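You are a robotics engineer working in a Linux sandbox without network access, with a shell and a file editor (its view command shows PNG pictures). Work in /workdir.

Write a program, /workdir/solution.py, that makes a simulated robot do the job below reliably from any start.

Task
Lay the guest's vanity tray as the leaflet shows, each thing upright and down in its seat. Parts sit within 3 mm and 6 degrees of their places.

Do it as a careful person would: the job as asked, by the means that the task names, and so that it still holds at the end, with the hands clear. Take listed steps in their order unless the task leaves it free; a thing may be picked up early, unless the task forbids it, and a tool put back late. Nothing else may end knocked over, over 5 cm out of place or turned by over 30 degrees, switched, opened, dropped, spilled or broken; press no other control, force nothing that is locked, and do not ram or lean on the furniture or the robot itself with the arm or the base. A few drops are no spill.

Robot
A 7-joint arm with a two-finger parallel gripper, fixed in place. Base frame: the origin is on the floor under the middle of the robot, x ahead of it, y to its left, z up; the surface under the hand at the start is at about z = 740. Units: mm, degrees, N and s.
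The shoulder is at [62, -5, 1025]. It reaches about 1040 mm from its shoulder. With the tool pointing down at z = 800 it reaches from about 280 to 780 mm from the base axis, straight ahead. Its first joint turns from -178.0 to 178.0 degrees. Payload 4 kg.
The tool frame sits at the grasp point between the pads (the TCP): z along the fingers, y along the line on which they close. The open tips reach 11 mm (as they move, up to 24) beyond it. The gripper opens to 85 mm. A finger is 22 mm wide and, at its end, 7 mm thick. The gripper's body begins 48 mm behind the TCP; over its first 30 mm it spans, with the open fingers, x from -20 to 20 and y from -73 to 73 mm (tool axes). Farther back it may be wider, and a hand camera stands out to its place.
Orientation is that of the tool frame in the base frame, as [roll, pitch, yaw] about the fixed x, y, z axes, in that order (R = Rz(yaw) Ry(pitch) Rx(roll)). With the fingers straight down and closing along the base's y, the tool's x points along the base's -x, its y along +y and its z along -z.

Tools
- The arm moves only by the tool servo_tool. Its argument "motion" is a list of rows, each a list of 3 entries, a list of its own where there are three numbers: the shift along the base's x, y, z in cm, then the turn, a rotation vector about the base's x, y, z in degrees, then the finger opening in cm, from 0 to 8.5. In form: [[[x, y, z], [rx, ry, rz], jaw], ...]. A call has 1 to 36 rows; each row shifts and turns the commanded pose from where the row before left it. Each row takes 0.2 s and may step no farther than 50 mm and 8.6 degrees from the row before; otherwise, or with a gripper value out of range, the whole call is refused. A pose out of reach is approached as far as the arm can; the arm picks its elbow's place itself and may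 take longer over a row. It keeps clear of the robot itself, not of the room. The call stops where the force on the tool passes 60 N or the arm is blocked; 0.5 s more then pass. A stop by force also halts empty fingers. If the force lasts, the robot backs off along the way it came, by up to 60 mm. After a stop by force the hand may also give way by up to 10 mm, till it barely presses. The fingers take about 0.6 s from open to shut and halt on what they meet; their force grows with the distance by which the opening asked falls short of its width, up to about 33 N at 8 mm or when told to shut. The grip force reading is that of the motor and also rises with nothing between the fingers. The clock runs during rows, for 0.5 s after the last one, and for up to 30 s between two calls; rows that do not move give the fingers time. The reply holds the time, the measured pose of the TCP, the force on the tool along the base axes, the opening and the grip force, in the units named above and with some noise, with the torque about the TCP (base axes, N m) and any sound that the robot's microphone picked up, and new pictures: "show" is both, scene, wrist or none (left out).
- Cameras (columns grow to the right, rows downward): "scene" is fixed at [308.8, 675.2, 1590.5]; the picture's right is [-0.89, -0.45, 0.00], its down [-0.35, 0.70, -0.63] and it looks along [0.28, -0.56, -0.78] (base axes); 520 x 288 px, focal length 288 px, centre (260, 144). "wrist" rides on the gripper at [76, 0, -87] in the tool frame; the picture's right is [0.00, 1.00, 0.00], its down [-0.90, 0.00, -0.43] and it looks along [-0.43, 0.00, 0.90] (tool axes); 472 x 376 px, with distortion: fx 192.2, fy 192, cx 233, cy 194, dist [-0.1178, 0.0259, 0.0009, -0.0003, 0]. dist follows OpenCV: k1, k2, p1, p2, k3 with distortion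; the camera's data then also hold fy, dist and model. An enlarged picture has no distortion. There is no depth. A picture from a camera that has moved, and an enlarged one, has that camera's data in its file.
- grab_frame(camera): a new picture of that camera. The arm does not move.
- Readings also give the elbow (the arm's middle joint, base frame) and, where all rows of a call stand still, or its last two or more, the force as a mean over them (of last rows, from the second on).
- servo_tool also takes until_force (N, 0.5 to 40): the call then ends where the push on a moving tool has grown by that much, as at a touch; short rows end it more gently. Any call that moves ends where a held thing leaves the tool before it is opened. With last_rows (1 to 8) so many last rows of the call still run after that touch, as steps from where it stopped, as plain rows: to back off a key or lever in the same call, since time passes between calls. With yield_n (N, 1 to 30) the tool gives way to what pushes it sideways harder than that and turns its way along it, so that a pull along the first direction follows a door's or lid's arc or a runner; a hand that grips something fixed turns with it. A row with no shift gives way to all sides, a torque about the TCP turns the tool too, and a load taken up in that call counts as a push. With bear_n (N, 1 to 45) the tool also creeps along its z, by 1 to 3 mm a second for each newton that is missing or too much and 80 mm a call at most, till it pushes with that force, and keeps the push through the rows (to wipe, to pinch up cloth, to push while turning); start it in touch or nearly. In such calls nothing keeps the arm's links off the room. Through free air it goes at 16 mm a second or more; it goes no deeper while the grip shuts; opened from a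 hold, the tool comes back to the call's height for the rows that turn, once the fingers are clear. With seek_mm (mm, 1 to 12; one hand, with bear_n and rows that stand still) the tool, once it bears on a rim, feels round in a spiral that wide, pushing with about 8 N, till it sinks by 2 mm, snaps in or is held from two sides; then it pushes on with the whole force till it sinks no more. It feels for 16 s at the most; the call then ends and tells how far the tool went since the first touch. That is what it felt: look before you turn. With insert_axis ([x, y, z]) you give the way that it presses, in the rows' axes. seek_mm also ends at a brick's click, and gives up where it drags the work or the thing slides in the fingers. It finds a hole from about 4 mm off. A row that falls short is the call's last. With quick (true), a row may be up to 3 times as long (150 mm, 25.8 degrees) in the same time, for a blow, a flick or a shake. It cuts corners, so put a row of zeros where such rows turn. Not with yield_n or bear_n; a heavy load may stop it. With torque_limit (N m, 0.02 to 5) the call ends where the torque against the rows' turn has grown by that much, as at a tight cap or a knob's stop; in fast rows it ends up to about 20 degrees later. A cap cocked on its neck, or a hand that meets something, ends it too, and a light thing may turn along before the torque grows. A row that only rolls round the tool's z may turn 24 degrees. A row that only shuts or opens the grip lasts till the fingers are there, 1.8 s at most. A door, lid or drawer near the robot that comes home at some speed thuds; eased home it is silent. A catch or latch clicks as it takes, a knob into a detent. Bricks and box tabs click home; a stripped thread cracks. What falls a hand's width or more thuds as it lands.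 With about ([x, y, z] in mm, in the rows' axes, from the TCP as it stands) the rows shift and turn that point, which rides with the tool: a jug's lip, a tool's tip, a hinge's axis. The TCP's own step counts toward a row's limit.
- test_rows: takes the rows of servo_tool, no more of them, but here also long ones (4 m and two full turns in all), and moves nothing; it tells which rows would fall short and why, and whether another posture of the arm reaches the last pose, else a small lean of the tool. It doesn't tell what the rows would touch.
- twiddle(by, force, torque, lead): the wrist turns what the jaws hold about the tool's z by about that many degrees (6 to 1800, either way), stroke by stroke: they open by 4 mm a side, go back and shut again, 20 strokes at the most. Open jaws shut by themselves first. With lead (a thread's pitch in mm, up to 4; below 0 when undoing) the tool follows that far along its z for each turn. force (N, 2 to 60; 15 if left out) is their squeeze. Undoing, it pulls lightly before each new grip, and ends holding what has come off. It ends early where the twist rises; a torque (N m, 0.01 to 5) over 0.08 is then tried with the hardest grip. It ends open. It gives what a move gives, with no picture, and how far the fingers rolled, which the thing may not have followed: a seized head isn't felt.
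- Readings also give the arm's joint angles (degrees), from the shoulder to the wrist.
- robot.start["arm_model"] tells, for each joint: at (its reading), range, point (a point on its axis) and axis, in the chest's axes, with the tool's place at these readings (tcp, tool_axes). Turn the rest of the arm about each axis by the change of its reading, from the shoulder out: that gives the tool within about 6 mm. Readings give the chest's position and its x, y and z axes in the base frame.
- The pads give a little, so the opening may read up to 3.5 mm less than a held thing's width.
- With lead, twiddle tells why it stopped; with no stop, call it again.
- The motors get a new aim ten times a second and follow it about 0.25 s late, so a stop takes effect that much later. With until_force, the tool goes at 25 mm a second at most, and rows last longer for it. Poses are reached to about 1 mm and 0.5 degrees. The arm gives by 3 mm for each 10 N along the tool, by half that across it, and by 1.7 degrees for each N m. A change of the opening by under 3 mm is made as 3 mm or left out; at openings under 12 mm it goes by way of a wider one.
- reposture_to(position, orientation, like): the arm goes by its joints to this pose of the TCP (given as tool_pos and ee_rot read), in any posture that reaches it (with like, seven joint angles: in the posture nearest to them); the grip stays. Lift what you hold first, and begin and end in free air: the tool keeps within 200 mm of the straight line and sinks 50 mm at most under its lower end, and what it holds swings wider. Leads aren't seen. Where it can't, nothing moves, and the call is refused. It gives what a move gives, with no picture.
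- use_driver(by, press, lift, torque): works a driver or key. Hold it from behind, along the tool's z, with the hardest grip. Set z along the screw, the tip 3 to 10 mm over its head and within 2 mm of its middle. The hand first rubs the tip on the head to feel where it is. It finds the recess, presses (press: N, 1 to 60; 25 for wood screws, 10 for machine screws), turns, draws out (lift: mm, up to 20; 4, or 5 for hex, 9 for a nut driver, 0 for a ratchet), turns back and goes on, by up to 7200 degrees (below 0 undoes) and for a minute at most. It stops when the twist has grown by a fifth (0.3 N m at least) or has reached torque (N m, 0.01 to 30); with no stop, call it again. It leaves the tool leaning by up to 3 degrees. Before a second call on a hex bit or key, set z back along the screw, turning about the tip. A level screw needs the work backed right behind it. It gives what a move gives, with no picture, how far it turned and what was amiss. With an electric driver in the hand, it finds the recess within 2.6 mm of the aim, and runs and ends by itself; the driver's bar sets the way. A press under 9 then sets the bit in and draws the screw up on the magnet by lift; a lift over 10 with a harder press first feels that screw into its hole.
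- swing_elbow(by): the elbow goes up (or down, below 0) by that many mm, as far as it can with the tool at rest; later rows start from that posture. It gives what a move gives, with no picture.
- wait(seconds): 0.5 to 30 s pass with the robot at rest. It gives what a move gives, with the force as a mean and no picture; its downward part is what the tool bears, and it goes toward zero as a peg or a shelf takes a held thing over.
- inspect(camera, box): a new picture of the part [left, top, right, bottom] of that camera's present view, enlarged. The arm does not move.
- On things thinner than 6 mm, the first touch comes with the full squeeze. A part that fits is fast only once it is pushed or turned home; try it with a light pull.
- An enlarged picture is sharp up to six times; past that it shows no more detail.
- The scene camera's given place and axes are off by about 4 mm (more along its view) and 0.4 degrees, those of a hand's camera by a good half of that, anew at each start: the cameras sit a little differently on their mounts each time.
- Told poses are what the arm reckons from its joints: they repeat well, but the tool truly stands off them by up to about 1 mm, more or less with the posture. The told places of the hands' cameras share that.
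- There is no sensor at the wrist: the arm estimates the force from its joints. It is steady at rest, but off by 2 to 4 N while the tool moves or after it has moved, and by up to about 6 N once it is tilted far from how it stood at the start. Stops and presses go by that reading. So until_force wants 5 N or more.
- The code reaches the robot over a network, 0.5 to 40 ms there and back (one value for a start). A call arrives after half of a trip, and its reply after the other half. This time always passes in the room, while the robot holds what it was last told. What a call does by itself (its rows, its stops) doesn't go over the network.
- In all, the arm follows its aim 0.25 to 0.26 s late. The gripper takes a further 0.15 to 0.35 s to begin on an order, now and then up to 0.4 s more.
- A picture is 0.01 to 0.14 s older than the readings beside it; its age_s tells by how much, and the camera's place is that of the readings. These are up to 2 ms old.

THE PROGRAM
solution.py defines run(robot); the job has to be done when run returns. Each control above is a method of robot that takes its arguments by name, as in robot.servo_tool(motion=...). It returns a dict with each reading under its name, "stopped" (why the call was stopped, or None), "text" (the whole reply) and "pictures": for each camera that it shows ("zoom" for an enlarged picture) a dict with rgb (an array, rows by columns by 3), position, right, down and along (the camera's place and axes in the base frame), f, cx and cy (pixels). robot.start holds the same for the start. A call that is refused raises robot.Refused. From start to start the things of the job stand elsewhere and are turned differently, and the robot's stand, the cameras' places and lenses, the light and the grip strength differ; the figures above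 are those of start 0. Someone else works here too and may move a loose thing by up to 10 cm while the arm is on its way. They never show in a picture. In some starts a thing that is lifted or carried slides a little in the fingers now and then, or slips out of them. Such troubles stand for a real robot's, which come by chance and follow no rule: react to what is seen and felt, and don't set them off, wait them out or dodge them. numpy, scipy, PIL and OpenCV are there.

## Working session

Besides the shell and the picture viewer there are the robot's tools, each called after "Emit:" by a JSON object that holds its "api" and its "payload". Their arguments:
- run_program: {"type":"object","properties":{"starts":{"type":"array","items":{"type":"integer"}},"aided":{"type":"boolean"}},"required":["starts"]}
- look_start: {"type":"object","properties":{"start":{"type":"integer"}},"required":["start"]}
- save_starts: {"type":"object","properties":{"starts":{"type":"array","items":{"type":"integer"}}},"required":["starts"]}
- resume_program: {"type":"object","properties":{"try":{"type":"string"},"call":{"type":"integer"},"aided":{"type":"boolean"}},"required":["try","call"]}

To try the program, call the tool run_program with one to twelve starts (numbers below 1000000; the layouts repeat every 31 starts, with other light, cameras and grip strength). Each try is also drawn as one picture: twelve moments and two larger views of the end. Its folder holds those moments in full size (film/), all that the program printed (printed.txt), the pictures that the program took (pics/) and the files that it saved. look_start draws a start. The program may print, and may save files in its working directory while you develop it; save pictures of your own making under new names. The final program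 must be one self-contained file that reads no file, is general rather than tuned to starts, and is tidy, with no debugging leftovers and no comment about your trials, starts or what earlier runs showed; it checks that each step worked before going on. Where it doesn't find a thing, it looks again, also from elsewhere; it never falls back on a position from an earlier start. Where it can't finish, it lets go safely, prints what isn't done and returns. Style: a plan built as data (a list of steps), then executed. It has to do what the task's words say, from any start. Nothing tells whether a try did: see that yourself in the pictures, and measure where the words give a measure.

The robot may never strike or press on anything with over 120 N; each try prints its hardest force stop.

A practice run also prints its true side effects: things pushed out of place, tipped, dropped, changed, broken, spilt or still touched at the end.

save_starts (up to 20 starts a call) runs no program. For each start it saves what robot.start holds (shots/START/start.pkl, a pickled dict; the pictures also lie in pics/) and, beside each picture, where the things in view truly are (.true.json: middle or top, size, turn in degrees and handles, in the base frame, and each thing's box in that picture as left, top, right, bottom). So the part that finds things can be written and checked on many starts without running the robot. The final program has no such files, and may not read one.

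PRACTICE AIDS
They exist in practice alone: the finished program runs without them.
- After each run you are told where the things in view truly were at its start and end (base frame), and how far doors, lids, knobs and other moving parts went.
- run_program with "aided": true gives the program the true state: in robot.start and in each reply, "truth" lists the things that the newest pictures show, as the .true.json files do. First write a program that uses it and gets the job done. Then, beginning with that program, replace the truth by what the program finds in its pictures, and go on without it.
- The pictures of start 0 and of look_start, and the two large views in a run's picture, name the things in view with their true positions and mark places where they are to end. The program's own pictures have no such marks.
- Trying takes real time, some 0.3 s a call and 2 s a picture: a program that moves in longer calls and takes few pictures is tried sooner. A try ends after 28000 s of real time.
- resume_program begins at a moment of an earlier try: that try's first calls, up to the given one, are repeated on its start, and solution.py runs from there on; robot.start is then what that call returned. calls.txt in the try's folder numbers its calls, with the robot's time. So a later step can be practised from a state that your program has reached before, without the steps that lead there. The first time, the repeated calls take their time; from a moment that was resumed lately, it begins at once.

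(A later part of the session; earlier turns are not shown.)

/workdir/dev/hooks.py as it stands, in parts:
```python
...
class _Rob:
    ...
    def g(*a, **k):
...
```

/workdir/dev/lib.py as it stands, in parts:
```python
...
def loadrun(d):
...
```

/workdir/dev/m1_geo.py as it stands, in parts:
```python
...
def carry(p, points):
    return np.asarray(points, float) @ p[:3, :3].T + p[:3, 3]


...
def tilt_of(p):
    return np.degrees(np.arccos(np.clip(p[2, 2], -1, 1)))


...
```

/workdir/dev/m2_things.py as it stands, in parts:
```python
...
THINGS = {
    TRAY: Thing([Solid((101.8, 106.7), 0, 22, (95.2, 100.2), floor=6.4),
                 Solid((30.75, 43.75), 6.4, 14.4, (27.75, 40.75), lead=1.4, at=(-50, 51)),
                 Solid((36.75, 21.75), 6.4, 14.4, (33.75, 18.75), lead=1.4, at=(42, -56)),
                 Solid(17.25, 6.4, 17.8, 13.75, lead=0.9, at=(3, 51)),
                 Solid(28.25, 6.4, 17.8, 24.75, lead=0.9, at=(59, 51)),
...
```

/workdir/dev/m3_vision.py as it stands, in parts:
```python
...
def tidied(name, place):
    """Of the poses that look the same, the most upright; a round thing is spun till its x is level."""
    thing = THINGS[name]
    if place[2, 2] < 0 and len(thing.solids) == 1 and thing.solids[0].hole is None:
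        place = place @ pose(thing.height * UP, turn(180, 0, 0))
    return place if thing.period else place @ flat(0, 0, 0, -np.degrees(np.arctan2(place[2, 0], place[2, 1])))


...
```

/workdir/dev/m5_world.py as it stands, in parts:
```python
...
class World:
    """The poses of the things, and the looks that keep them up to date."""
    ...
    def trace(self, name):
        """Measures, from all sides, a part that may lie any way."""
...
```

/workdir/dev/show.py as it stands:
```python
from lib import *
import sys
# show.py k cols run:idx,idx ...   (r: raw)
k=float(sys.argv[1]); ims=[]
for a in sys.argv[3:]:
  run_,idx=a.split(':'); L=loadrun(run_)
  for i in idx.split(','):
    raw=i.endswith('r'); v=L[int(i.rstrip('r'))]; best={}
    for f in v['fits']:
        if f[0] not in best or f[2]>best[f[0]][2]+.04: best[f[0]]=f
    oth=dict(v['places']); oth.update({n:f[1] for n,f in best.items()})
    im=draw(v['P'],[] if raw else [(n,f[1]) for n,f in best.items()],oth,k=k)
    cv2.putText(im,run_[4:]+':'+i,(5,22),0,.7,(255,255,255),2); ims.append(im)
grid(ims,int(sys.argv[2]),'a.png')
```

```bash
cd /workdir; grep -n -e "^trace" -e "MOVED cotton" -e "TRUTH cotton" -e NOTE -e MISHAP -e "^take " -e "^lay" runs/016_start5/dbg.txt | sed -n 14,120p | cut -c1-150
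```

```text
275:take lotion miniature
281:   NOTE DROP lotion miniature h 49 tilt 4
286:MISHAP lay dropped on purpose
319:   NOTE seated false lotion miniature
322:lay lotion miniature
323:trace lotion miniature
361:take lotion miniature
396:lay cotton jar
408:take cotton jar
411:      TRUTH cotton jar [670.0, -243.0, 842.0] yaw -79.0 tilt 0 [806.0, 878.0] was [671.0, -244.0, 780.0]
413:      TRUTH cotton jar [670.0, -263.0, 851.0] yaw -73.0 tilt 44 [804.0, 897.0] was [670.0, -243.0, 842.0]
414:   NOTE DROP cotton jar h 63 tilt 44
416:      MOVED cotton jar [686.0, -217.0, 768.0] yaw -3.0 tilt 90 [734.0, 802.0] was [670.0, -263.0, 851.0]
418:MISHAP lay dropped on purpose
452:   NOTE seated false cotton jar
454:lay cotton jar
455:trace cotton jar
484:   NOTE lean -90 opening 71.8 target [474.9, -430.8, 763.7] yaw -136.1 tilt 90.0
493:take cotton jar
497:      TRUTH cotton jar [686.0, -216.0, 873.0] yaw -3.0 tilt 90 [839.0, 907.0] was [686.0, -216.0, 768.0]
499:      TRUTH cotton jar [451.0, -406.0, 872.0] yaw 44.0 tilt 90 [838.0, 906.0] was [686.0, -216.0, 873.0]
501:      TRUTH cotton jar [450.0, -405.0, 779.0] yaw 44.0 tilt 90 [745.0, 812.0] was [451.0, -406.0, 872.0]
503:      TRUTH cotton jar [451.0, -405.0, 764.0] yaw 44.0 tilt 90 [730.0, 798.0] was [450.0, -405.0, 779.0]
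506:      MOVED cotton jar [447.0, -408.0, 764.0] yaw 44.0 tilt 90 [732.0, 796.0] was [451.0, -405.0, 764.0]
508:      MOVED cotton jar [445.0, -410.0, 764.0] yaw 44.0 tilt 90 [733.0, 795.0] was [447.0, -408.0, 764.0]
509:trace cotton jar
539:   NOTE lean 75 opening 71.8 target [456.7, -398.6, 746.1] yaw -46.1 tilt 15.0
543:   NOTE reposture
551:take cotton jar
555:      TRUTH cotton jar [446.0, -409.0, 811.0] yaw 44.0 tilt 90 [780.0, 842.0] was [446.0, -409.0, 764.0]
557:      TRUTH cotton jar [450.0, -405.0, 814.0] yaw 22.0 tilt 166 [772.0, 857.0] was [446.0, -409.0, 811.0]
559:      TRUTH cotton jar [450.0, -405.0, 797.0] yaw 22.0 tilt 166 [754.0, 839.0] was [450.0, -405.0, 814.0]
561:      TRUTH cotton jar [451.0, -405.0, 781.0] yaw 22.0 tilt 166 [738.0, 823.0] was [450.0, -405.0, 797.0]
565:trace cotton jar
595:   NOTE lean -135 opening 71.8 target [480.6, -49.2, 763.7] yaw -155.5 tilt 90.0
604:take cotton jar
606:      MOVED cotton jar [453.0, -403.0, 776.0] yaw 30.0 tilt 180 [740.0, 812.0] was [451.0, -405.0, 781.0]
609:      TRUTH cotton jar [453.0, -403.0, 809.0] yaw 30.0 tilt 180 [773.0, 845.0] was [453.0, -403.0, 776.0]
611:      TRUTH cotton jar [445.0, -45.0, 807.0] yaw 83.0 tilt 90 [773.0, 840.0] was [453.0, -403.0, 809.0]
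613:      TRUTH cotton jar [445.0, -45.0, 777.0] yaw 83.0 tilt 90 [744.0, 811.0] was [445.0, -45.0, 807.0]
615:      TRUTH cotton jar [445.0, -45.0, 764.0] yaw 83.0 tilt 90 [731.0, 797.0] was [445.0, -45.0, 777.0]
618:      MOVED cotton jar [445.0, -42.0, 764.0] yaw 84.0 tilt 90 [730.0, 798.0] was [445.0, -45.0, 764.0]
620:trace cotton jar
623:   NOTE reposture
652:   NOTE lean 45 opening 71.8 target [450.0, -405.0, 740.0] yaw 43.9 tilt 0.0
661:MISHAP approach the cotton jar is gone from its place
695:   NOTE seated false cotton jar
698:lay cotton jar
699:trace cotton jar
728:   NOTE lean -90 opening 71.8 target [460.5, -395.2, 763.7] yaw -134.6 tilt 90.0
737:take cotton jar
741:      TRUTH cotton jar [445.0, -42.0, 813.0] yaw 84.0 tilt 90 [779.0, 847.0] was [445.0, -42.0, 764.0]
743:      TRUTH cotton jar [436.0, -371.0, 812.0] yaw 46.0 tilt 89 [778.0, 847.0] was [445.0, -42.0, 813.0]
745:      TRUTH cotton jar [436.0, -371.0, 779.0] yaw 46.0 tilt 89 [744.0, 813.0] was [436.0, -371.0, 812.0]
747:      TRUTH cotton jar [436.0, -371.0, 764.0] yaw 46.0 tilt 89 [730.0, 799.0] was [436.0, -371.0, 779.0]
751:trace cotton jar
781:   NOTE lean 60 opening 71.8 target [435.0, -370.0, 740.0] yaw 0.4 tilt 0.0
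789:   NOTE approach false cotton jar
792:   NOTE lean 60 opening 71.8 target [435.0, -370.0, 740.0] yaw 0.4 tilt 0.0
801:   NOTE approach false cotton jar
804:   NOTE lean 60 opening 71.8 target [435.0, -370.0, 740.0] yaw 0.4 tilt 0.0
813:   NOTE approach false cotton jar
816:   NOTE lean 60 opening 71.8 target [435.0, -370.0, 740.0] yaw 0.4 tilt 0.0
825:   NOTE approach false cotton jar
828:   NOTE lean 60 opening 71.8 target [435.0, -370.0, 740.0] yaw 0.4 tilt 0.0
837:   NOTE approach false cotton jar
840:   NOTE lean 60 opening 71.8 target [435.0, -370.0, 740.0] yaw 0.4 tilt 0.0
849:   NOTE approach false cotton jar
852:   NOTE lean 60 opening 71.8 target [435.0, -370.0, 740.0] yaw 0.4 tilt 0.0
861:   NOTE approach false cotton jar
862:MISHAP lay the cotton jar could not be seated
894:lay cotton jar
897:   NOTE lean 60 opening 71.8 target [575.0, 375.0, 744.0] yaw 126.1 tilt 0.0
906:take cotton jar
910:      TRUTH cotton jar [435.0, -372.0, 827.0] yaw 45.0 tilt 90 [792.0, 861.0] was [435.0, -372.0, 764.0]
912:      TRUTH cotton jar [575.0, 377.0, 832.0] yaw 81.0 tilt 178 [795.0, 869.0] was [435.0, -372.0, 827.0]
914:      TRUTH cotton jar [575.0, 376.0, 798.0] yaw 81.0 tilt 179 [761.0, 834.0] was [575.0, 377.0, 832.0]
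916:      TRUTH cotton jar [575.0, 376.0, 781.0] yaw 81.0 tilt 179 [744.0, 817.0] was [575.0, 376.0, 798.0]
926:   NOTE reposture
934:take cotton jar
938:      TRUTH cotton jar [575.0, 377.0, 888.0] yaw 82.0 tilt 180 [852.0, 925.0] was [576.0, 377.0, 780.0]
940:      TRUTH cotton jar [670.0, 60.0, 887.0] yaw 16.0 tilt 180 [851.0, 923.0] was [575.0, 377.0, 888.0]
947:      TRUTH cotton jar [670.0, 60.0, 800.0] yaw 16.0 tilt 179 [763.0, 836.0] was [670.0, 60.0, 887.0]
954:      TRUTH cotton jar [670.0, 60.0, 782.0] yaw 16.0 tilt 180 [746.0, 818.0] was [670.0, 60.0, 800.0]
969:lay jar stopper
984:MISHAP approach the jar stopper is gone from its place
1020:   NOTE seated false jar stopper
1023:lay jar stopper
1024:trace jar stopper
1061:take jar stopper
1067:   NOTE DROP jar stopper h 32 tilt 9
1071:MISHAP lay dropped on purpose
1107:   NOTE seated false jar stopper
1110:lay jar stopper
1111:trace jar stopper
1148:take jar stopper
1251:MISHAP put the jar stopper does not go into its seat
1298:lay jar stopper
1310:take jar stopper
1413:MISHAP put the jar stopper does not go into its seat
1460:lay jar stopper
1471:take jar stopper
1580:MISHAP put the jar stopper does not go into its seat
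1627:lay jar stopper
1639:take jar stopper
1737:      MOVED cotton jar [671.0, 59.0, 782.0] yaw 44.0 tilt 179 [746.0, 819.0] was [673.0, 61.0, 782.0]
1743:MISHAP put the jar stopper does not go into its seat
```

```bash
cd /workdir; sed -n 455,484p runs/016_start5/dbg.txt | cut -c1-170; sed -n 509,539p runs/016_start5/dbg.txt | cut -c1-170
```

```text
trace cotton jar
  #173 t=315 11 [676.5, -187.6, 904.0] [-179.9, -0.2, 105.7] F [-0.8, 0.7, -1.3] op 85.3 J-34,63,-60,46,50,88,100  
  #174 pic 59
  #175 t=318 13 [712.6, -201.8, 904.7] [-179.7, -0.1, 26.3] F [-1.0, -0.5, -1.5] op 85.3 J-26,66,-47,29,42,92,31  
  #176 pic 60
  #177 t=322 15 [698.5, -243.2, 904.3] [-180.0, -0.2, -63.9] F [0.9, 1.0, -1.5] op 85.3 J-29,64,-38,30,34,90,-53  
  #178 pic 61
  #179 t=325 13 [659.7, -234.7, 905.0] [-179.8, 0.0, -143.9] F [0.3, -0.6, -2.0] op 85.3 J-30,55,-26,48,22,80,-132  
  #180 pic 62
      spot cotton jar 1.53 [683.5, -250.6, 769.5] yaw 176.9 tilt 90.0
      spot cotton jar 1.78 [687.7, -180.1, 768.3] yaw -3.1 tilt 90.0
      spot cotton jar 1.53 [684.4, -252.1, 768.0] yaw 177.9 tilt 90.0
      spot cotton jar 1.64 [683.5, -252.2, 767.8] yaw 177.4 tilt 90.0
      fit cotton jar (5, 5, 6, 10, 10, 10) q=0.74/0.45 [683.9, -251.9, 767.7] yaw 177.4 tilt 90.3 by [0.4, -0.4, 0.5]
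      fit cotton jar (5, 5, 6, 10, 10, 10) q=0.73/0.45 [683.8, -251.9, 767.9] yaw 177.4 tilt 90.5 by [0.4, -1.3, -1.6]
      fit cotton jar (5, 5, 6, 10, 10, 10) q=0.70/0.42 [687.1, -180.4, 767.7] yaw -2.7 tilt 90.5 by [-0.2, -1.3, -1.6]
      fit cotton jar (5, 5, 6, 10, 10, 10) q=0.74/0.45 [683.8, -251.9, 767.9] yaw 177.4 tilt 90.5 by [0.4, -1.2, -1.6]
      fit cotton jar (5, 5, 6, 10, 10, 10) q=0.70/0.42 [687.1, -180.4, 767.7] yaw -2.7 tilt 90.5 by [-0.6, -0.3, -0.5]
      fit cotton jar (5, 5, 6, 10, 10, 10) q=0.70/0.42 [687.1, -180.4, 767.7] yaw -2.7 tilt 90.5 by [-0.6, -0.3, -0.5]
      fit cotton jar (5, 5, 6, 10, 10, 10) q=0.70/0.42 [687.1, -180.4, 767.7] yaw -2.7 tilt 90.5 by [-0.6, -0.3, -0.5]
      fit cotton jar (5, 5, 6, 10, 10, 10) q=0.74/0.45 [683.9, -251.9, 767.7] yaw 177.4 tilt 90.3 by [-0.5, 0.2, -0.3]
      fit cotton jar (5, 5, 6, 10, 10, 10) q=0.74/0.45 [683.9, -251.9, 767.7] yaw 177.4 tilt 90.3 by [-0.5, 0.2, -0.3]
      fit cotton jar (5, 5, 6, 10, 10, 10) q=0.71/0.42 [687.1, -180.4, 767.7] yaw -2.7 tilt 90.5 by [-0.5, 0.9, -1.5]
      fit cotton jar (5, 5, 6, 10, 10, 10) q=0.74/0.45 [683.9, -251.9, 767.7] yaw 177.4 tilt 90.3 by [0.3, 0.4, -0.1]
      fit cotton jar (5, 5, 6, 10, 10, 10) q=0.74/0.45 [683.9, -251.9, 767.7] yaw 177.4 tilt 90.3 by [0.3, 0.4, -0.1]
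      fit cotton jar (5, 5, 6, 10, 10, 10) q=0.71/0.42 [687.1, -180.4, 767.7] yaw -2.7 tilt 90.5 by [0.5, 0.5, -0.4]
      fit cotton jar (2, 2, 2, 3, 3, 3) q=0.74/0.45 [683.9, -251.9, 767.7] yaw 177.4 tilt 90.3 by [0.0, -0.0, -0.2]
move_aside cotton jar
grasp_for_table cotton jar
   NOTE lean -90 opening 71.8 target [474.9, -430.8, 763.7] yaw -136.1 tilt 90.0
trace cotton jar
  #193 t=356 6 [449.8, -404.7, 905.1] [-179.9, -0.5, -46.2] F [2.2, 1.0, -3.6] op 85.3 J-69,49,-49,72,37,73,-25  
  #194 t=361 19 [418.3, -409.9, 905.0] [179.9, 0.2, -170.8] F [0.7, 0.1, -1.0] op 85.3 J-60,40,-20,77,14,64,-132  
  #195 pic 65
  #196 t=364 13 [449.4, -437.8, 904.1] [179.7, 0.2, -90.9] F [1.2, -1.3, -0.5] op 85.3 J-65,49,-38,65,29,74,-61  
  #197 pic 66
  #198 t=368 15 [483.5, -405.4, 905.2] [179.9, 0.2, -0.8] F [-1.3, 1.3, -1.5] op 85.3 J-67,55,-56,65,44,79,15  
  #199 pic 67
  #200 t=371 13 [456.4, -372.0, 904.6] [179.9, 0.0, 79.2] F [-0.2, -0.7, 0.0] op 85.3 J-74,59,-73,76,56,83,84  
  #201 pic 68
      spot cotton jar 1.54 [420.5, -383.5, 763.4] yaw 43.0 tilt 90.0
      spot cotton jar 1.51 [469.8, -435.6, 763.6] yaw -136.3 tilt 90.0
      spot cotton jar 1.46 [470.7, -435.6, 765.1] yaw -136.2 tilt 90.0
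      spot cotton jar 1.68 [419.9, -384.0, 763.8] yaw 44.1 tilt 90.0
      fit cotton jar (5, 5, 6, 10, 10, 10) q=0.75/0.49 [469.5, -435.5, 763.3] yaw -136.5 tilt 89.7 by [-5.3, -5.2, -0.4]
      fit cotton jar (5, 5, 6, 10, 10, 10) q=0.77/0.51 [420.3, -383.8, 763.8] yaw 43.6 tilt 90.4 by [-0.2, -0.3, 0.4]
      fit cotton jar (5, 5, 6, 10, 10, 10) q=0.77/0.51 [420.3, -383.8, 763.8] yaw 43.6 tilt 90.4 by [-0.2, -0.3, 0.4]
      fit cotton jar (5, 5, 6, 10, 10, 10) q=0.75/0.49 [469.5, -435.5, 763.3] yaw -136.5 tilt 89.7 by [0.7, 0.0, -1.3]
      fit cotton jar (5, 5, 6, 10, 10, 10) q=0.75/0.49 [469.5, -435.5, 763.3] yaw -136.5 tilt 89.7 by [-0.3, 0.1, -0.4]
      fit cotton jar (5, 5, 6, 10, 10, 10) q=0.75/0.49 [469.5, -435.5, 763.3] yaw -136.5 tilt 89.7 by [-0.3, 0.1, -0.4]
      fit cotton jar (5, 5, 6, 10, 10, 10) q=0.77/0.51 [420.3, -383.8, 763.8] yaw 43.6 tilt 90.4 by [-0.0, 0.4, -0.4]
      fit cotton jar (5, 5, 6, 10, 10, 10) q=0.75/0.49 [469.5, -435.5, 763.3] yaw -136.5 tilt 89.7 by [-1.2, 0.1, -1.8]
      fit cotton jar (5, 5, 6, 10, 10, 10) q=0.75/0.49 [469.5, -435.5, 763.3] yaw -136.5 tilt 89.7 by [-1.2, 0.1, -1.8]
      fit cotton jar (5, 5, 6, 10, 10, 10) q=0.77/0.51 [420.3, -383.8, 763.8] yaw 43.6 tilt 90.4 by [-1.0, -0.0, -1.5]
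      fit cotton jar (5, 5, 6, 10, 10, 10) q=0.77/0.51 [420.3, -383.8, 763.8] yaw 43.6 tilt 90.4 by [0.4, 0.1, 0.0]
      fit cotton jar (5, 5, 6, 10, 10, 10) q=0.77/0.51 [420.3, -383.8, 763.8] yaw 43.6 tilt 90.4 by [0.4, 0.1, 0.0]
      fit cotton jar (5, 5, 6, 10, 10, 10) q=0.77/0.51 [420.3, -383.8, 763.8] yaw 43.6 tilt 90.4 by [0.4, 0.1, -0.0]
      fit cotton jar (2, 2, 2, 3, 3, 3) q=0.77/0.51 [420.3, -383.8, 763.8] yaw 43.6 tilt 90.4 by [0.0, 0.0, 0.0]
move_aside cotton jar
grasp_for_table cotton jar
   NOTE lean 75 opening 71.8 target [456.7, -398.6, 746.1] yaw -46.1 tilt 15.0
```

```bash
cd /workdir/dev; python3 show.py 1 4 016_start5:59r,60r,61r,62r,65r,66r,67r,68r; python3 -c "
import cv2; print(cv2.imread('/workdir/v/a.png').shape)"
```

```text
(752, 1888, 3)
```

View /workdir/v/a.png

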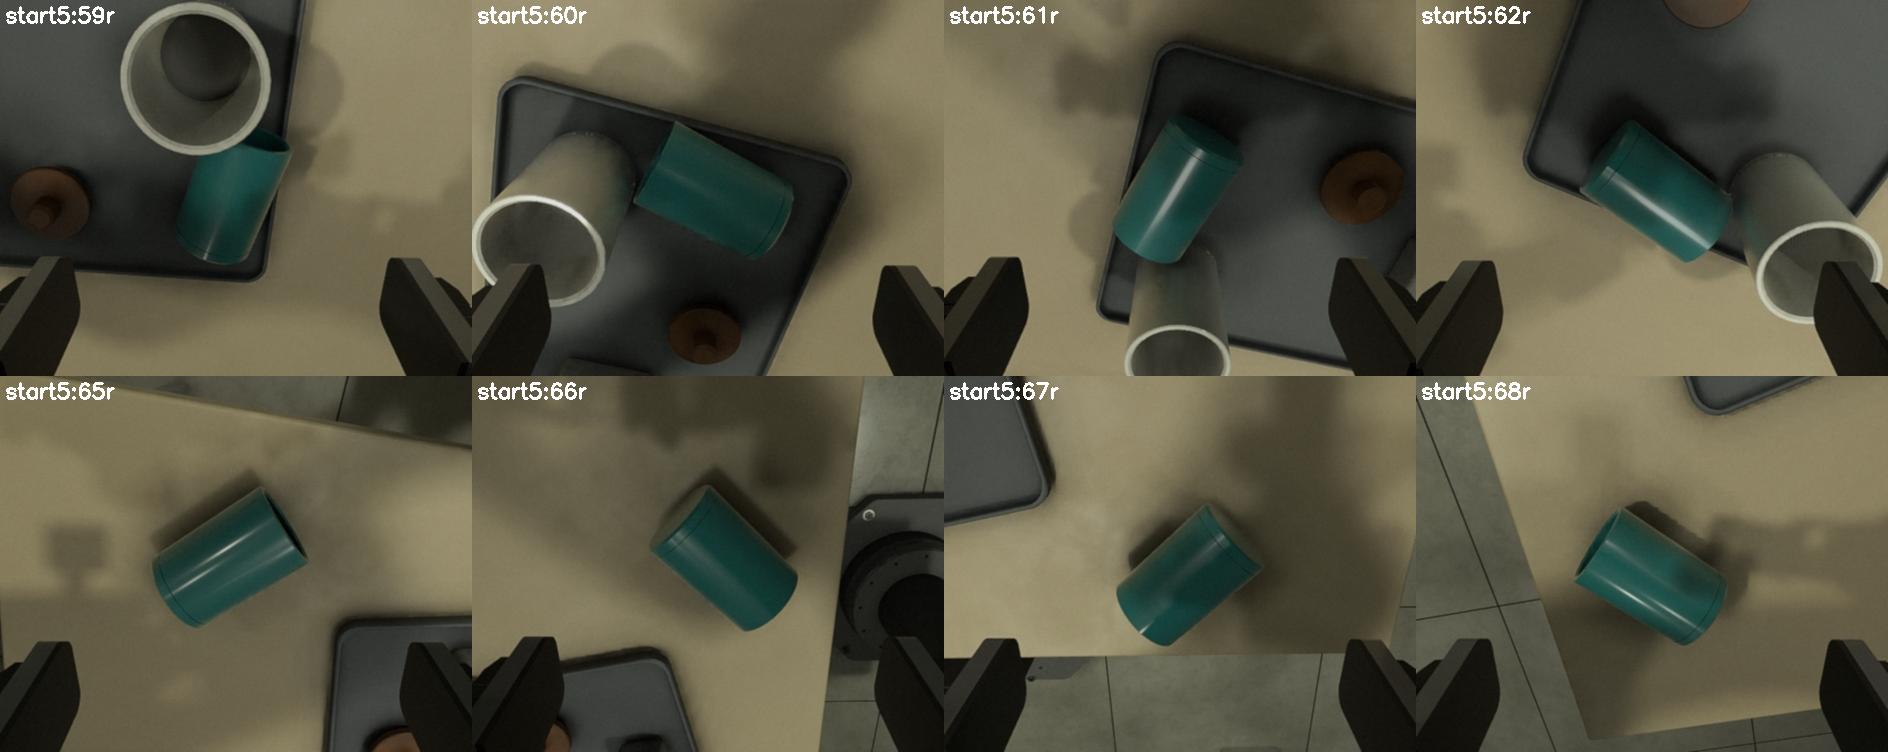

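```bash
cd /workdir; grep -n -A32 "lean 75 opening 43.0" runs/016_start7/dbg.txt | cut -c1-190; ls runs/016_start7 runs/016_start7/film; grep -n -e "^seated lotion" -e "take_stock" runs/016_start7/dbg.txt | head
```

```text
597:   NOTE lean 75 opening 43.0 target [480.0, -340.0, 740.0] yaw 96.0 tilt 0.0
598-approach lotion miniature
599-  #230 t=460 33 [454.7, -371.3, 904.7] [-179.9, 13.7, -129.3] F [-0.5, -0.8, 0.5] op 43.6 J-36,41,25,77,-31,71,-59  
600-  #231 pic 74
601-      fit lotion miniature (5, 5, 0, 0, 0, 5) q=0.78/0.56 [504.5, -310.6, 752.3] yaw -39.2 tilt 88.8 by [-0.5, -0.6, 0.0]
602-  #232 t=461 4 [454.5, -371.8, 797.4] [179.9, 13.8, -129.2] F [0.4, -0.8, 0.9] op 43.6 J-38,49,22,83,-36,59,-53  
603-  #233 pic 75
604-      fit lotion miniature (5, 5, 0, 0, 0, 5) q=0.86/0.63 [505.1, -310.3, 752.3] yaw -39.2 tilt 88.8 by [0.7, 0.3, 0.0]
605-  #234 t=464 8 until=8 [454.5, -370.8, 771.6] [179.9, 13.8, -129.2] F [-0.1, -1.5, -0.1] op 43.6 J-38,52,21,83,-37,56,-52  
606-take lotion miniature
607-  #235 t=465 1 [454.4, -370.8, 771.5] [179.9, 13.8, -129.2] F [-0.1, -1.5, -0.2] op 19.2 J-38,52,21,83,-37,56,-52  
608-      MOVED lotion miniature [482.0, -339.0, 753.0] yaw 139.0 tilt 89 [734.0, 771.0] was [480.0, -341.0, 753.0]
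609-set_down
610-  #236 t=467 8 [454.8, -370.9, 852.7] [179.9, 13.7, -129.1] F [-0.5, -0.8, -0.4] op 19.2 J-37,45,24,80,-33,65,-56  
611-      TRUTH lotion miniature [482.0, -339.0, 834.0] yaw 139.0 tilt 89 [815.0, 853.0] was [482.0, -339.0, 753.0]
612-  #237 t=471 32 [459.1, -354.0, 852.3] [-180.0, -38.9, -49.0] F [0.8, -1.1, 1.2] op 9.2 J-23,32,19,126,8,-15,-21 stopped in row 19 
613-      STOP stopped in row 19: the held thing left the tool; the commanded pose is now the measured one
614-      TRUTH lotion miniature [463.0, -365.0, 753.0] yaw -141.0 tilt 90 [738.0, 768.0] was [482.0, -339.0, 834.0]
615-MISHAP set_down the part slipped out of the fingers
616-free_hand
617-  #238 t=473 1 [458.9, -353.8, 852.1] [-179.9, -38.9, -49.0] F [0.7, -0.9, 0.9] op 19.2 J-23,32,19,126,8,-15,-21  
618-  #239 t=475 8 [458.5, -354.0, 995.8] [-179.8, -38.9, -49.1] F [0.6, -1.3, 0.1] op 19.2 J-23,13,17,116,9,13,-18  
619-  #240 t=479 reposture_to [388.5, -345.4, 1020.2] [-179.8, -0.2, -41.5] F [2.3, -0.7, 2.8] op 19.2 J-46,24,0,80,0,75,5  
620-   NOTE reposture
621-take_stock
622-  #241 t=481 8 [488.9, -177.9, 1019.8] [179.9, -19.6, -20.3] F [0.7, -0.4, 0.3] op 85.2 J-30,10,-8,103,1,46,1  
623-  #242 pic 76
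624-  #243 t=483 8 [512.1, 90.6, 1019.9] [179.9, -19.8, 9.9] F [-0.9, -1.3, 0.2] op 85.2 J-6,10,-21,104,7,46,-8  
625-  #244 pic 77
626-  #245 t=485 8 [398.2, 334.9, 1019.7] [179.6, -19.9, 40.1] F [-1.3, -0.4, 0.9] op 85.2 J17,14,-36,101,17,48,-20  
627-  #246 pic 78
628-      fit vanity tray (5, 5, 0, 0, 0, 1.7) q=0.86/0.70 [584.6, 190.0, 740.0] yaw -92.6 tilt 0.0 by [1.4, 1.5, 0.0]
629-      fit rinsing cup (4, 4, 0, 0, 0, 0) q=0.91/0.75 [676.0, -24.3, 744.9] yaw 0.0 tilt 0.0 by [-0.3, 0.3, 0.0]
runs/016_start7:
calls.txt
dbg.txt
film
film.png
log.pkl
pics
printed.txt
solution.py

runs/016_start7/film:
00_0s.png
01_49s.png
02_73s.png
03_122s.png
04_164s.png
05_233s.png
06_293s.png
07_410s.png
08_515s.png
09_722s.png
10_848s.png
11_990s.png
65:take_stock
265:take_stock
482:take_stock
507:seated lotion miniature
621:take_stock
646:seated lotion miniature
668:take_stock
693:seated lotion miniature
712:take_stock
737:seated lotion miniature
```

```bash
cd /workdir; sed -n 765,815p runs/016_start5/dbg.txt | cut -c1-170; sed -n 650,662p runs/016_start5/dbg.txt | cut -c1-170;  sed -n 969,985p runs/016_start5/dbg.txt | cut -c1-170
```

```text
      fit cotton jar (5, 5, 6, 10, 10, 10) q=0.74/0.49 [460.9, -396.0, 762.8] yaw -134.4 tilt 89.3 by [0.1, -0.3, -1.3]
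      fit cotton jar (5, 5, 6, 10, 10, 10) q=0.73/0.49 [410.0, -346.1, 763.9] yaw 45.5 tilt 90.8 by [-0.2, 0.2, 0.3]
      fit cotton jar (5, 5, 6, 10, 10, 10) q=0.73/0.49 [410.0, -346.1, 763.9] yaw 45.5 tilt 90.8 by [-0.2, 0.2, 0.3]
      fit cotton jar (5, 5, 6, 10, 10, 10) q=0.73/0.49 [410.0, -346.1, 763.9] yaw 45.5 tilt 90.8 by [-0.2, 0.2, 0.3]
      fit cotton jar (5, 5, 6, 10, 10, 10) q=0.74/0.49 [460.9, -396.0, 762.8] yaw -134.4 tilt 89.3 by [-0.5, 0.9, -2.0]
      fit cotton jar (5, 5, 6, 10, 10, 10) q=0.74/0.49 [460.9, -396.0, 762.8] yaw -134.4 tilt 89.3 by [-0.5, 0.9, -2.0]
      fit cotton jar (5, 5, 6, 10, 10, 10) q=0.73/0.49 [410.0, -346.1, 763.9] yaw 45.5 tilt 90.8 by [-0.3, 0.8, -1.2]
      fit cotton jar (5, 5, 6, 10, 10, 10) q=0.74/0.49 [460.9, -396.0, 762.8] yaw -134.4 tilt 89.3 by [-1.0, 0.2, -1.8]
      fit cotton jar (5, 5, 6, 10, 10, 10) q=0.74/0.49 [460.9, -396.0, 762.8] yaw -134.4 tilt 89.3 by [-1.0, 0.2, -1.8]
      fit cotton jar (5, 5, 6, 10, 10, 10) q=0.73/0.49 [410.0, -346.1, 763.9] yaw 45.5 tilt 90.8 by [-0.7, 0.2, -1.0]
      fit cotton jar (5, 5, 6, 10, 10, 10) q=0.73/0.49 [410.0, -346.1, 763.9] yaw 45.5 tilt 90.8 by [0.6, 0.2, 1.4]
      fit cotton jar (5, 5, 6, 10, 10, 10) q=0.73/0.49 [410.0, -346.1, 763.9] yaw 45.5 tilt 90.8 by [0.6, 0.2, 1.4]
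      fit cotton jar (5, 5, 6, 10, 10, 10) q=0.73/0.49 [410.0, -346.1, 763.9] yaw 45.5 tilt 90.8 by [0.6, 0.2, 1.4]
      fit cotton jar (2, 2, 2, 3, 3, 3) q=0.73/0.49 [410.0, -346.1, 763.9] yaw 45.5 tilt 90.8 by [-0.0, 0.0, -0.0]
move_aside cotton jar
grasp_for_table cotton jar
   NOTE lean 60 opening 71.8 target [435.0, -370.0, 740.0] yaw 0.4 tilt 0.0
approach cotton jar
  #293 t=591 23 [422.2, -356.7, 904.6] [-179.8, 30.7, -44.2] F [1.8, -0.7, -1.4] op 72.4 J-44,58,1,44,0,107,1  
  #294 pic 99
      fit cotton jar (5, 5, 0, 0, 0, 5) q=0.59/0.41 [409.8, -346.7, 763.9] yaw 45.4 tilt 90.8 by [-0.1, -0.7, 0.0]
  #295 t=592 4 [439.5, -375.3, 813.8] [-179.8, 30.9, -44.6] F [0.8, -0.5, 0.2] op 72.4 J-44,69,1,38,-1,103,0  
  #296 pic 100
      fit cotton jar (5, 5, 0, 0, 0, 5) q=0.51/0.34 [407.5, -344.3, 763.9] yaw 45.5 tilt 90.8 by [-2.3, 2.4, 0.0]
   NOTE approach false cotton jar
move_aside cotton jar
grasp_for_table cotton jar
   NOTE lean 60 opening 71.8 target [435.0, -370.0, 740.0] yaw 0.4 tilt 0.0
approach cotton jar
  #297 t=595 6 [418.4, -353.3, 905.1] [-179.8, 30.8, -44.6] F [2.7, 0.6, -3.3] op 72.4 J-44,58,1,46,-1,106,0  
  #298 t=595 1 [419.5, -356.1, 905.2] [-179.8, 30.7, -44.2] F [1.1, -0.5, -2.1] op 72.4 J-44,58,1,45,-1,107,1  
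  #299 pic 101
      fit cotton jar (5, 5, 0, 0, 0, 5) q=0.60/0.43 [409.9, -346.3, 763.9] yaw 45.5 tilt 90.8 by [2.4, -1.9, 0.0]
  #300 t=597 4 [440.6, -375.5, 814.6] [-179.8, 30.8, -44.3] F [-0.3, -0.3, 0.6] op 72.4 J-44,69,2,38,-1,103,1  
  #301 pic 102
      fit cotton jar (5, 5, 0, 0, 0, 5) q=0.54/0.35 [407.5, -344.0, 763.9] yaw 45.5 tilt 90.8 by [-2.4, 2.3, 0.0]
   NOTE approach false cotton jar
move_aside cotton jar
grasp_for_table cotton jar
   NOTE lean 60 opening 71.8 target [435.0, -370.0, 740.0] yaw 0.4 tilt 0.0
approach cotton jar
  #302 t=600 6 [422.6, -357.3, 905.3] [-179.8, 30.7, -44.3] F [1.5, 0.6, -2.4] op 72.4 J-44,58,0,44,0,107,0  
  #303 t=600 1 [419.9, -355.3, 905.4] [-179.8, 30.7, -44.3] F [1.8, -0.1, -1.8] op 72.4 J-44,58,0,45,0,107,0  
  #304 pic 103
      fit cotton jar (5, 5, 0, 0, 0, 5) q=0.59/0.42 [410.1, -346.7, 763.9] yaw 45.5 tilt 90.8 by [2.6, -2.8, 0.0]
  #305 t=602 4 [439.8, -375.8, 814.0] [-179.8, 30.9, -44.3] F [0.3, -1.2, 0.5] op 72.4 J-44,69,0,38,0,103,0  
  #306 pic 104
      fit cotton jar (5, 5, 0, 0, 0, 5) q=0.52/0.34 [407.3, -344.0, 763.9] yaw 45.5 tilt 90.8 by [-2.8, 2.7, 0.0]
   NOTE approach false cotton jar
move_aside cotton jar
grasp_for_table cotton jar
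move_aside cotton jar
grasp_for_table cotton jar
   NOTE lean 45 opening 71.8 target [450.0, -405.0, 740.0] yaw 43.9 tilt 0.0
approach cotton jar
  #247 t=496 25 [450.9, -42.1, 905.8] [-179.9, 44.6, -6.3] F [0.3, -2.9, -1.8] op 72.1 J-6,52,0,66,0,105,0  
  #248 pic 81
      fit cotton jar (5, 5, 0, 0, 0, 5) q=0.54/0.33 [407.8, -36.7, 762.6] yaw 83.5 tilt 89.7 by [-1.5, 0.6, 0.0]
  #249 t=498 4 [449.1, -41.7, 813.9] [-179.9, 44.7, -6.4] F [2.2, -1.7, 1.6] op 72.1 J-6,60,0,68,0,95,0  
  #250 pic 82
      fit cotton jar (5, 5, 0, 0, 0, 5) q=0.33/0.22 [403.2, -37.9, 762.6] yaw 84.2 tilt 89.7 by [-4.6, -1.1, 0.0]
  #251 pic 83
MISHAP approach the cotton jar is gone from its place
free_hand
lay jar stopper
grasp_for_seat jar stopper
   -> lean 0 opening 40 target [669.4, 59.6, 810.0] yaw 30.6 tilt 0.0
approach jar stopper
  #373 t=722 19 [583.0, -261.7, 903.9] [179.9, 0.2, -29.9] F [1.3, 1.7, -0.9] op 40.5 J-19,44,14,67,-10,69,4  
  #374 pic 126
      fit jar stopper (5, 5, 0, 0, 0, 0) q=0.79/0.51 [582.4, -261.5, 745.0] yaw 0.0 tilt 0.0 by [-1.7, -0.1, 0.0]
      fit jar stopper (3, 3, 0, 0, 0, 0) q=0.80/0.50 [582.3, -261.3, 744.0] yaw 0.0 tilt 0.0 by [-0.1, 0.3, 0.0]
  #375 t=724 4 [581.7, -261.6, 803.5] [179.9, 0.2, -29.8] F [0.9, 1.1, 0.5] op 40.5 J-19,51,13,74,-12,56,5  
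      MOVED jar stopper [576.0, -203.0, 759.0] yaw -80.0 tilt 0 [744.0, 774.0] was [583.0, -262.0, 759.0]
  #376 pic 127
      MOVED jar stopper [575.0, -195.0, 759.0] yaw -79.0 tilt 0 [744.0, 774.0] was [576.0, -203.0, 759.0]
      fit jar stopper (5, 5, 0, 0, 0, 0) q=0.02/0.01 [579.6, -260.6, 744.0] yaw 0.0 tilt 0.0 by [-2.7, 0.6, 0.0]
  #377 pic 128
      TRUTH jar stopper [574.0, -189.0, 759.0] yaw -79.0 tilt 0 [744.0, 774.0] was [575.0, -195.0, 759.0]
MISHAP approach the jar stopper is gone from its place
free_hand
```

```bash
cd /workdir/dev; cat > t_trace.py <<'E'
from lib import *
import sys
# offline benchmark of trace on logged pictures
def traces(pats):
    for pat in pats:
        for d in sorted(glob.glob('/workdir/runs/'+pat+'*')):
            d=os.path.basename(d); L=loadrun(d); i=0
            while i<len(L):
                if 'trace' in L[i].get('stack',[]):
                    j=i
                    while j+1<len(L) and 'trace' in L[j+1]['stack'] and j-i<3 and L[j+1]['n']-L[j]['n']<=4: j+=1
                    f=[f for f in L[j]['fits'] if f[4][3]>=3]
                    if f: yield d,i,L[i:j+1],f[0][0],f
                    i=j
                i+=1
import os
if __name__=='__main__':
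    for d,i,V,name,f in traces(sys.argv[1:]):
        T=V[-1]['T'].get(name); p=tidied(name,f[-1][1]); m=carry(p,THINGS[name].middle)
        if T is None: print(d,i,name,'no truth'); continue
        print(d,i,len(V),name,'q %.2f'%f[-1][2],'err',np.round(m-T['centre'],1),'tilt %.0f true %d'%(tilt_of(p),T['tilt']))
E
python3 t_trace.py 013 014 015 016; python3 - <<'E'
import pickle
L=pickle.load(open('/workdir/runs/016_start5/log.pkl','rb'))
print([t for t in L[60]['truth'] if 'jar' in t['name']])
E
```

```text
013_start1 25 4 guest soap q 0.99 err [-0.8  0.3  0.2] tilt 1 true 0
013_start12 12 4 divider strip q 0.95 err [-1.1  0.2  0.8] tilt 0 true 0
013_start12 57 4 pumice stone q 0.83 err [-1.7 -0.3  0.5] tilt 2 true 0
013_start18 63 4 rinsing cup q 0.77 err [-0.5  0.6  0.9] tilt 91 true 90
013_start19 26 4 guest soap q 0.45 err [   7.9 -268.8   13.4] tilt 1 true 0
013_start19 35 4 guest soap q 0.48 err [   8.1 -269.1   13.6] tilt 3 true 0
013_start19 44 4 guest soap q 0.61 err [   1.1 -265.    -5.4] tilt 3 true 0
013_start19 59 4 guest soap q 0.54 err [   3.7 -265.5   -0.3] tilt 1 true 0
013_start19 75 4 guest soap q 0.43 err [   7.8 -270.7   13.8] tilt 1 true 0
014_start0 13 4 divider strip q 0.75 err [ 0.1 -0.1 -1.3] tilt 68 true 59
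014_start0 27 4 divider strip q 0.97 err [-0.4 -0.1  0.3] tilt 90 true 90
014_start0 62 4 soap rest q 0.77 err [0.2 0.5 0.8] tilt 0 true 0
014_start0 79 4 guest soap q 0.93 err [-0.1  0.3  0.7] tilt 1 true 0
014_start0 115 4 pumice stone q 0.86 err [0.5 0.4 1.2] tilt 2 true 0
014_start0 137 4 pumice stone q 0.63 err [0.1 0.3 0.5] tilt 2 true 0
014_start0 141 4 rinsing cup q 0.85 err [0.3 0.4 1.6] tilt 0 true 0
014_start0 155 4 pumice stone q 0.53 err [-0.1  6.2  7.3] tilt 84 true 0
014_start2 19 4 soap rest q 0.82 err [-0.2 -0.1  0.4] tilt 0 true 0
014_start2 48 4 cotton jar q 0.85 err [-0.  -1.2  0.3] tilt 0 true 0
014_start2 65 4 jar stopper q 0.87 err [-0.5 -0.3  0.2] tilt 0 true 0
014_start2 83 4 pumice stone q 0.66 err [-0.1 -1.4 -0.3] tilt 4 true 0
014_start2 94 4 pumice stone q 0.66 err [-0.1 -1.6 -0.2] tilt 2 true 0
014_start2 98 4 rinsing cup q 0.90 err [ 0.  -0.1  0.9] tilt 0 true 0
014_start2 110 4 pumice stone q 0.71 err [-0.  -1.4 -0.3] tilt 2 true 0
014_start3 15 4 divider strip q 0.85 err [ 0.3 -1.2  1.3] tilt 67 true 114
014_start3 26 4 divider strip q 0.81 err [ 0.3 -2.1  0.6] tilt 77 true 112
014_start3 37 4 divider strip q 0.75 err [ 0.2 -3.1  4.9] tilt 80 true 117
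014_start3 48 4 divider strip q 0.82 err [ 0.2 -2.   1.8] tilt 77 true 112
014_start3 59 4 divider strip q 0.79 err [ 0.1 -2.5  1.7] tilt 77 true 112
014_start3 77 4 soap rest q 0.89 err [-0.2 -0.6  1.1] tilt 180 true 0
014_start3 83 4 soap rest q 0.79 err [ 0.4 -0.4  0.4] tilt 90 true 90
014_start3 99 4 soap rest q 0.75 err [ 0.7 -0.6  0.9] tilt 90 true 90
014_start3 111 4 soap rest q 0.80 err [ 0.7 -0.8  0.9] tilt 90 true 90
014_start3 131 4 guest soap q 0.89 err [ 0.1 -0.8  1.5] tilt 0 true 0
014_start3 151 4 lotion miniature q 0.75 err [-0.9 -1.4  1.5] tilt 90 true 90
014_start3 205 4 pumice stone q 0.82 err [-0.1 -0.9  1.4] tilt 1 true 0
014_start4 19 4 soap rest q 0.88 err [-0.4  0.9  0.9] tilt 180 true 0
014_start4 28 4 soap rest q 0.71 err [-0.   1.3  0.5] tilt 90 true 90
014_start4 77 4 rinsing cup q 0.79 err [-0.2  0.4  0.2] tilt 90 true 90
014_start4 83 4 rinsing cup q 0.80 err [-0.2  1.2  0.2] tilt 90 true 90
[{'name': 'cotton jar', 'centre': [686.0, -216.0, 768.0], 'size': [48.0, 48.0, 72.0], 'yaw': -3.0, 'tilt': 90, 'foot_top_z': [734.0, 802.0]}, {'name': 'jar stopper', 'centre': [583.0, -262.0, 759.0], 'size': [49.0, 49.0, 30.0], 'yaw': -79.0, 'tilt': 0, 'foot_top_z': [744.0, 774.0]}, {'name': 'jar parts tray', 'centre': [588.0, -213.0, 746.0], 'size': [200.0, 250.0, 13.0], 'yaw': -79.0, 'tilt': 0, 'foot_top_z': [740.0, 753.0]}]Traceback (most recent call last):
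  File "/workdir/dev/t_trace.py", line 18, in <module>
    for d,i,V,name,f in traces(sys.argv[1:]):
                        ~~~~~~^^^^^^^^^^^^^^
  File "/workdir/dev/t_trace.py", line 7, in traces
    d=os.path.basename(d); L=loadrun(d); i=0
                             ~~~~~~~^^^
  File "/workdir/dev/lib.py", line 23, in loadrun
    L=pickle.load(open(f'/workdir/runs/{d}/log.pkl','rb')); P=[]
                  ~~~~^^^^^^^^^^^^^^^^^^^^^^^^^^^^^^^^^^^
FileNotFoundError: [Errno 2] No such file or directory: '/workdir/runs/015_start4/log.pkl'
```

```bash
cd /workdir/dev; cat > t_trace.py <<'E'
from lib import *
import sys,os
# offline benchmark of trace on logged pictures
def traces(pats):
    for pat in pats:
        for d in sorted(glob.glob('/workdir/runs/'+pat+'*')):
            if not os.path.exists(d+'/log.pkl'): continue
            d=os.path.basename(d); L=loadrun(d); i=0
            while i<len(L):
                if 'trace' in L[i].get('stack',[]):
                    j=i
                    while j+1<len(L) and 'trace' in L[j+1]['stack'] and not [f for f in L[j]['fits'] if f[4][3]>=3 and f[4][0]==2 and not any(g[1] is f[1] or np.allclose(g[1],f[1]) for g in L[j+1]['fits'])]: j+=1
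                    f=[f for f in L[j]['fits'] if f[4][3]>=3]
                    if f: yield d,i,L[i:j+1],f[0][0],f
                    i=j
                i+=1
class A: pass
def redo(V,name):
    w=World.__new__(World); w.places=dict(V[0]['places']); w.laid=dict(V[0]['laid']); w.vague={name}; w.bumps=[]
    w.views_of=lambda *a,**k:[v['P'] for v in V]
    w.trace(name); return w.places[name]
if __name__=='__main__':
    for d,i,V,name,f in traces(sys.argv[1:]):
        T=V[-1]['T'].get(name); old=tidied(name,f[-1][1])
        if T is None: print(d,i,name,'no truth'); continue
        t=time.time()
        try: p=redo(V,name)
        except Mishap as m: print(d,i,name,'MISHAP',T['centre'],T['tilt']); continue
        m=carry(p,THINGS[name].middle); tt=T['tilt']
        if THINGS[name].solids[-1].hole is None and len(THINGS[name].solids)==1: tt=min(tt,180-tt)
        bad=np.linalg.norm(m-T['centre'])>3.5 or abs(tilt_of(p)-tt)>6
        print(d,i,len(V),name,'err',np.round(m-T['centre'],1),'tilt %.0f true %d'%(tilt_of(p),tt),'axis',np.round(p[:2,2],1) if tt>20 else '','BAD' if bad else '','%.0fs'%(time.time()-t),flush=True)
E
(python3 t_trace.py 013 014_start0 014_start2 014_start4 > /tmp/a.txt &  python3 t_trace.py 014_start3 016 > /tmp/b.txt; wait); cat /tmp/a.txt /tmp/b.txt
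```

```text
013_start1 25 4 guest soap err [-0.8  0.3  0.2] tilt 1 true 0 axis   1s
013_start12 12 4 divider strip err [-1.1  0.3 -0.1] tilt 0 true 0 axis   5s
013_start12 57 4 pumice stone err [-1.6 -0.3 -0.2] tilt 0 true 0 axis   4s
013_start18 63 4 rinsing cup err [-0.5  0.6  0.9] tilt 91 true 90 axis [-0.6 -0.8]  6s
013_start19 26 guest soap MISHAP [696.0, 450.0, 760.0] 0
013_start19 35 guest soap MISHAP [696.0, 450.0, 760.0] 0
013_start19 44 4 guest soap err [   1.1 -265.    -5.4] tilt 3 true 0 axis  BAD 1s
013_start19 59 4 guest soap err [   3.7 -265.5    0. ] tilt 0 true 0 axis  BAD 1s
013_start19 75 guest soap MISHAP [696.0, 450.0, 760.0] 0
014_start0 13 4 divider strip err [ 0.1 -0.1 -1.3] tilt 68 true 59 axis [-0.1 -0.9] BAD 5s
014_start0 27 4 divider strip err [-0.4 -0.1  0.3] tilt 90 true 90 axis [0.1 1. ]  5s
014_start0 62 4 soap rest err [0.2 0.5 1.8] tilt 0 true 0 axis   6s
014_start0 79 4 guest soap err [-0.1  0.3  0. ] tilt 0 true 0 axis   4s
014_start0 115 4 pumice stone err [0.4 0.5 1.8] tilt 0 true 0 axis   5s
014_start0 137 pumice stone MISHAP [547.0, 55.0, 760.0] 0
014_start0 141 4 rinsing cup err [0.3 0.4 2.3] tilt 0 true 0 axis   6s
014_start0 155 4 pumice stone err [ 0.8  0.9 -0.2] tilt 0 true 0 axis   4s
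014_start2 19 4 soap rest err [-0.2 -0.1 -0.2] tilt 0 true 0 axis   7s
014_start2 48 4 cotton jar err [-0.  -1.2 -0.1] tilt 0 true 0 axis   7s
014_start2 65 4 jar stopper err [-0.5 -0.3 -0.2] tilt 0 true 0 axis   6s
014_start2 83 4 pumice stone err [-2.6 -1.4  4.7] tilt 1 true 0 axis  BAD 4s
014_start2 94 4 pumice stone err [-0.2 -1.6 -0.2] tilt 0 true 0 axis   4s
014_start2 98 4 rinsing cup err [ 0.  -0.1  0.3] tilt 0 true 0 axis   6s
014_start2 110 4 pumice stone err [ 0.  -1.2 -0.2] tilt 0 true 0 axis   4s
014_start4 19 4 soap rest err [-0.4  0.9  0.9] tilt 180 true 0 axis  BAD 6s
014_start4 28 4 soap rest err [-0.   1.3  0.5] tilt 90 true 90 axis [ 1.  -0.1]  6s
014_start4 77 4 rinsing cup err [-0.2  0.4  0.2] tilt 90 true 90 axis [-0.1 -1. ]  6s
014_start4 83 4 rinsing cup err [-0.2  1.2  0.2] tilt 90 true 90 axis [-0.9  0.4]  6s
014_start3 15 4 divider strip err [ 0.3 -1.2  1.3] tilt 67 true 66 axis [0.  0.9]  6s
014_start3 26 4 divider strip err [ 0.3 -2.1  0.6] tilt 77 true 68 axis [0. 1.] BAD 6s
014_start3 37 4 divider strip err [ 0.2 -3.1  4.9] tilt 80 true 63 axis [0. 1.] BAD 6s
014_start3 48 4 divider strip err [ 0.2 -2.   1.8] tilt 77 true 68 axis [0. 1.] BAD 6s
014_start3 59 4 divider strip err [ 0.1 -2.5  1.7] tilt 77 true 68 axis [0. 1.] BAD 6s
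014_start3 77 4 soap rest err [-0.2 -0.6  1.1] tilt 180 true 0 axis  BAD 6s
014_start3 83 4 soap rest err [ 0.4 -0.4  0.4] tilt 90 true 90 axis [0.8 0.6]  6s
014_start3 99 4 soap rest err [ 0.7 -0.6  0.9] tilt 90 true 90 axis [0.8 0.6]  6s
014_start3 111 4 soap rest err [ 0.7 -0.8  0.9] tilt 90 true 90 axis [0.8 0.6]  6s
014_start3 131 4 guest soap err [ 0.1 -0.8  2. ] tilt 0 true 0 axis   4s
014_start3 151 4 lotion miniature err [-0.9 -1.4  1.5] tilt 90 true 90 axis [-1.  0.]  5s
014_start3 205 4 pumice stone err [ 0.  -0.8  1.8] tilt 0 true 0 axis   4s
016_start5 19 4 soap rest err [-0.7 -0.  -0.2] tilt 0 true 0 axis   7s
016_start5 42 4 lotion miniature err [-0.7 -0.2  1.8] tilt 0 true 0 axis   5s
016_start5 59 4 cotton jar err [-0.5 -0.1 -0.5] tilt 90 true 90 axis [0. 1.]  6s
016_start5 65 4 cotton jar err [ 0.   0.2 -0.4] tilt 90 true 90 axis [ 0.7 -0.7]  6s
016_start5 71 cotton jar no truth
016_start5 77 4 cotton jar err [ 0.   0.6 -1.2] tilt 90 true 90 axis [ 1.  -0.1]  6s
016_start5 89 4 cotton jar err [-0.6  0.5 -0.7] tilt 91 true 90 axis [-1.   0.1]  6s
016_start5 95 4 cotton jar err [-0.5  0.8 -0.6] tilt 91 true 90 axis [ 0.7 -0.7]  6s
016_start5 134 4 jar stopper err [-0.5 -0.3 -0.2] tilt 0 true 0 axis   6s
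016_start5 145 4 jar stopper err [-0.6 -0.2 -0.2] tilt 0 true 0 axis   6s
016_start5 239 4 rinsing cup err [ 0.1 -0.4  0.1] tilt 90 true 90 axis [-0.4 -0.9]  6s
016_start6 27 4 guest soap err [0.1 0.7 0. ] tilt 0 true 0 axis   4s
016_start6 44 4 lotion miniature err [-0.3  1.   0.5] tilt 90 true 90 axis [-1.   0.2]  5s
016_start6 66 4 cotton jar err [ 0.   1.2 -0.1] tilt 0 true 0 axis   6s
016_start6 83 4 jar stopper err [ 0.4  0.6 -0.2] tilt 0 true 0 axis   6s
016_start6 100 4 pumice stone err [-0.   1.4 -0.2] tilt 0 true 0 axis   4s
016_start6 117 4 rinsing cup err [-0.2  0.6 -0.2] tilt 90 true 90 axis [-0.9  0.4]  6s
016_start7 13 4 divider strip err [-1.2 -0.9  0.4] tilt 3 true 3 axis   5s
016_start7 39 4 guest soap err [-1.2 -1.1 -0. ] tilt 90 true 90 axis [0. 1.]  4s
016_start7 45 4 guest soap err [-0.6 -1.5  0.1] tilt 90 true 90 axis [ 0.7 -0.7]  4s
016_start7 64 4 lotion miniature err [-1.2 -1.2  0.6] tilt 90 true 89 axis [0.9 0.5]  5s
016_start7 70 4 lotion miniature err [-0.8 -0.7  0.2] tilt 89 true 89 axis [-0.6 -0.8]  5s
016_start7 163 4 rinsing cup err [-0.8 -1.1 -0.6] tilt 90 true 90 axis [0.5 0.9]  6s
016_start7 169 4 rinsing cup err [-1.6 -1.3  0.1] tilt 90 true 90 axis [-0.1 -1. ]  6s
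016_start8 13 4 divider strip err [ 0.7  0.2 -0.1] tilt 0 true 0 axis   5s
016_start8 31 4 soap rest err [ 0.6 -0.3 -0.2] tilt 0 true 0 axis   7s
016_start8 48 4 guest soap err [0.4 0.2 0. ] tilt 0 true 0 axis   4s
016_start8 71 4 cotton jar err [-0.1  0.1 -0.1] tilt 0 true 0 axis   6s
016_start8 88 4 jar stopper err [ 1.   0.4 -0.2] tilt 0 true 0 axis   6s
016_start8 107 4 pumice stone err [ 1.2  0.3 -0.2] tilt 0 true 0 axis   4s
016_start8 120 4 pumice stone err [ 1.4  0.3 -0.7] tilt 6 true 0 axis  BAD 4s
016_start8 131 4 pumice stone err [1.1 1.4 1.4] tilt 71 true 0 axis  BAD 4s
016_start8 137 4 pumice stone err [ 0.1  0.2 -0.2] tilt 0 true 0 axis   4s
```

```bash
cd /workdir/dev; python3 show.py 1 4 014_start4:19r,20r,21r,22r 014_start3:77r,78r,79r,80r 016_start8:120r,121r,122r,123r
```

```text
(no output)
```

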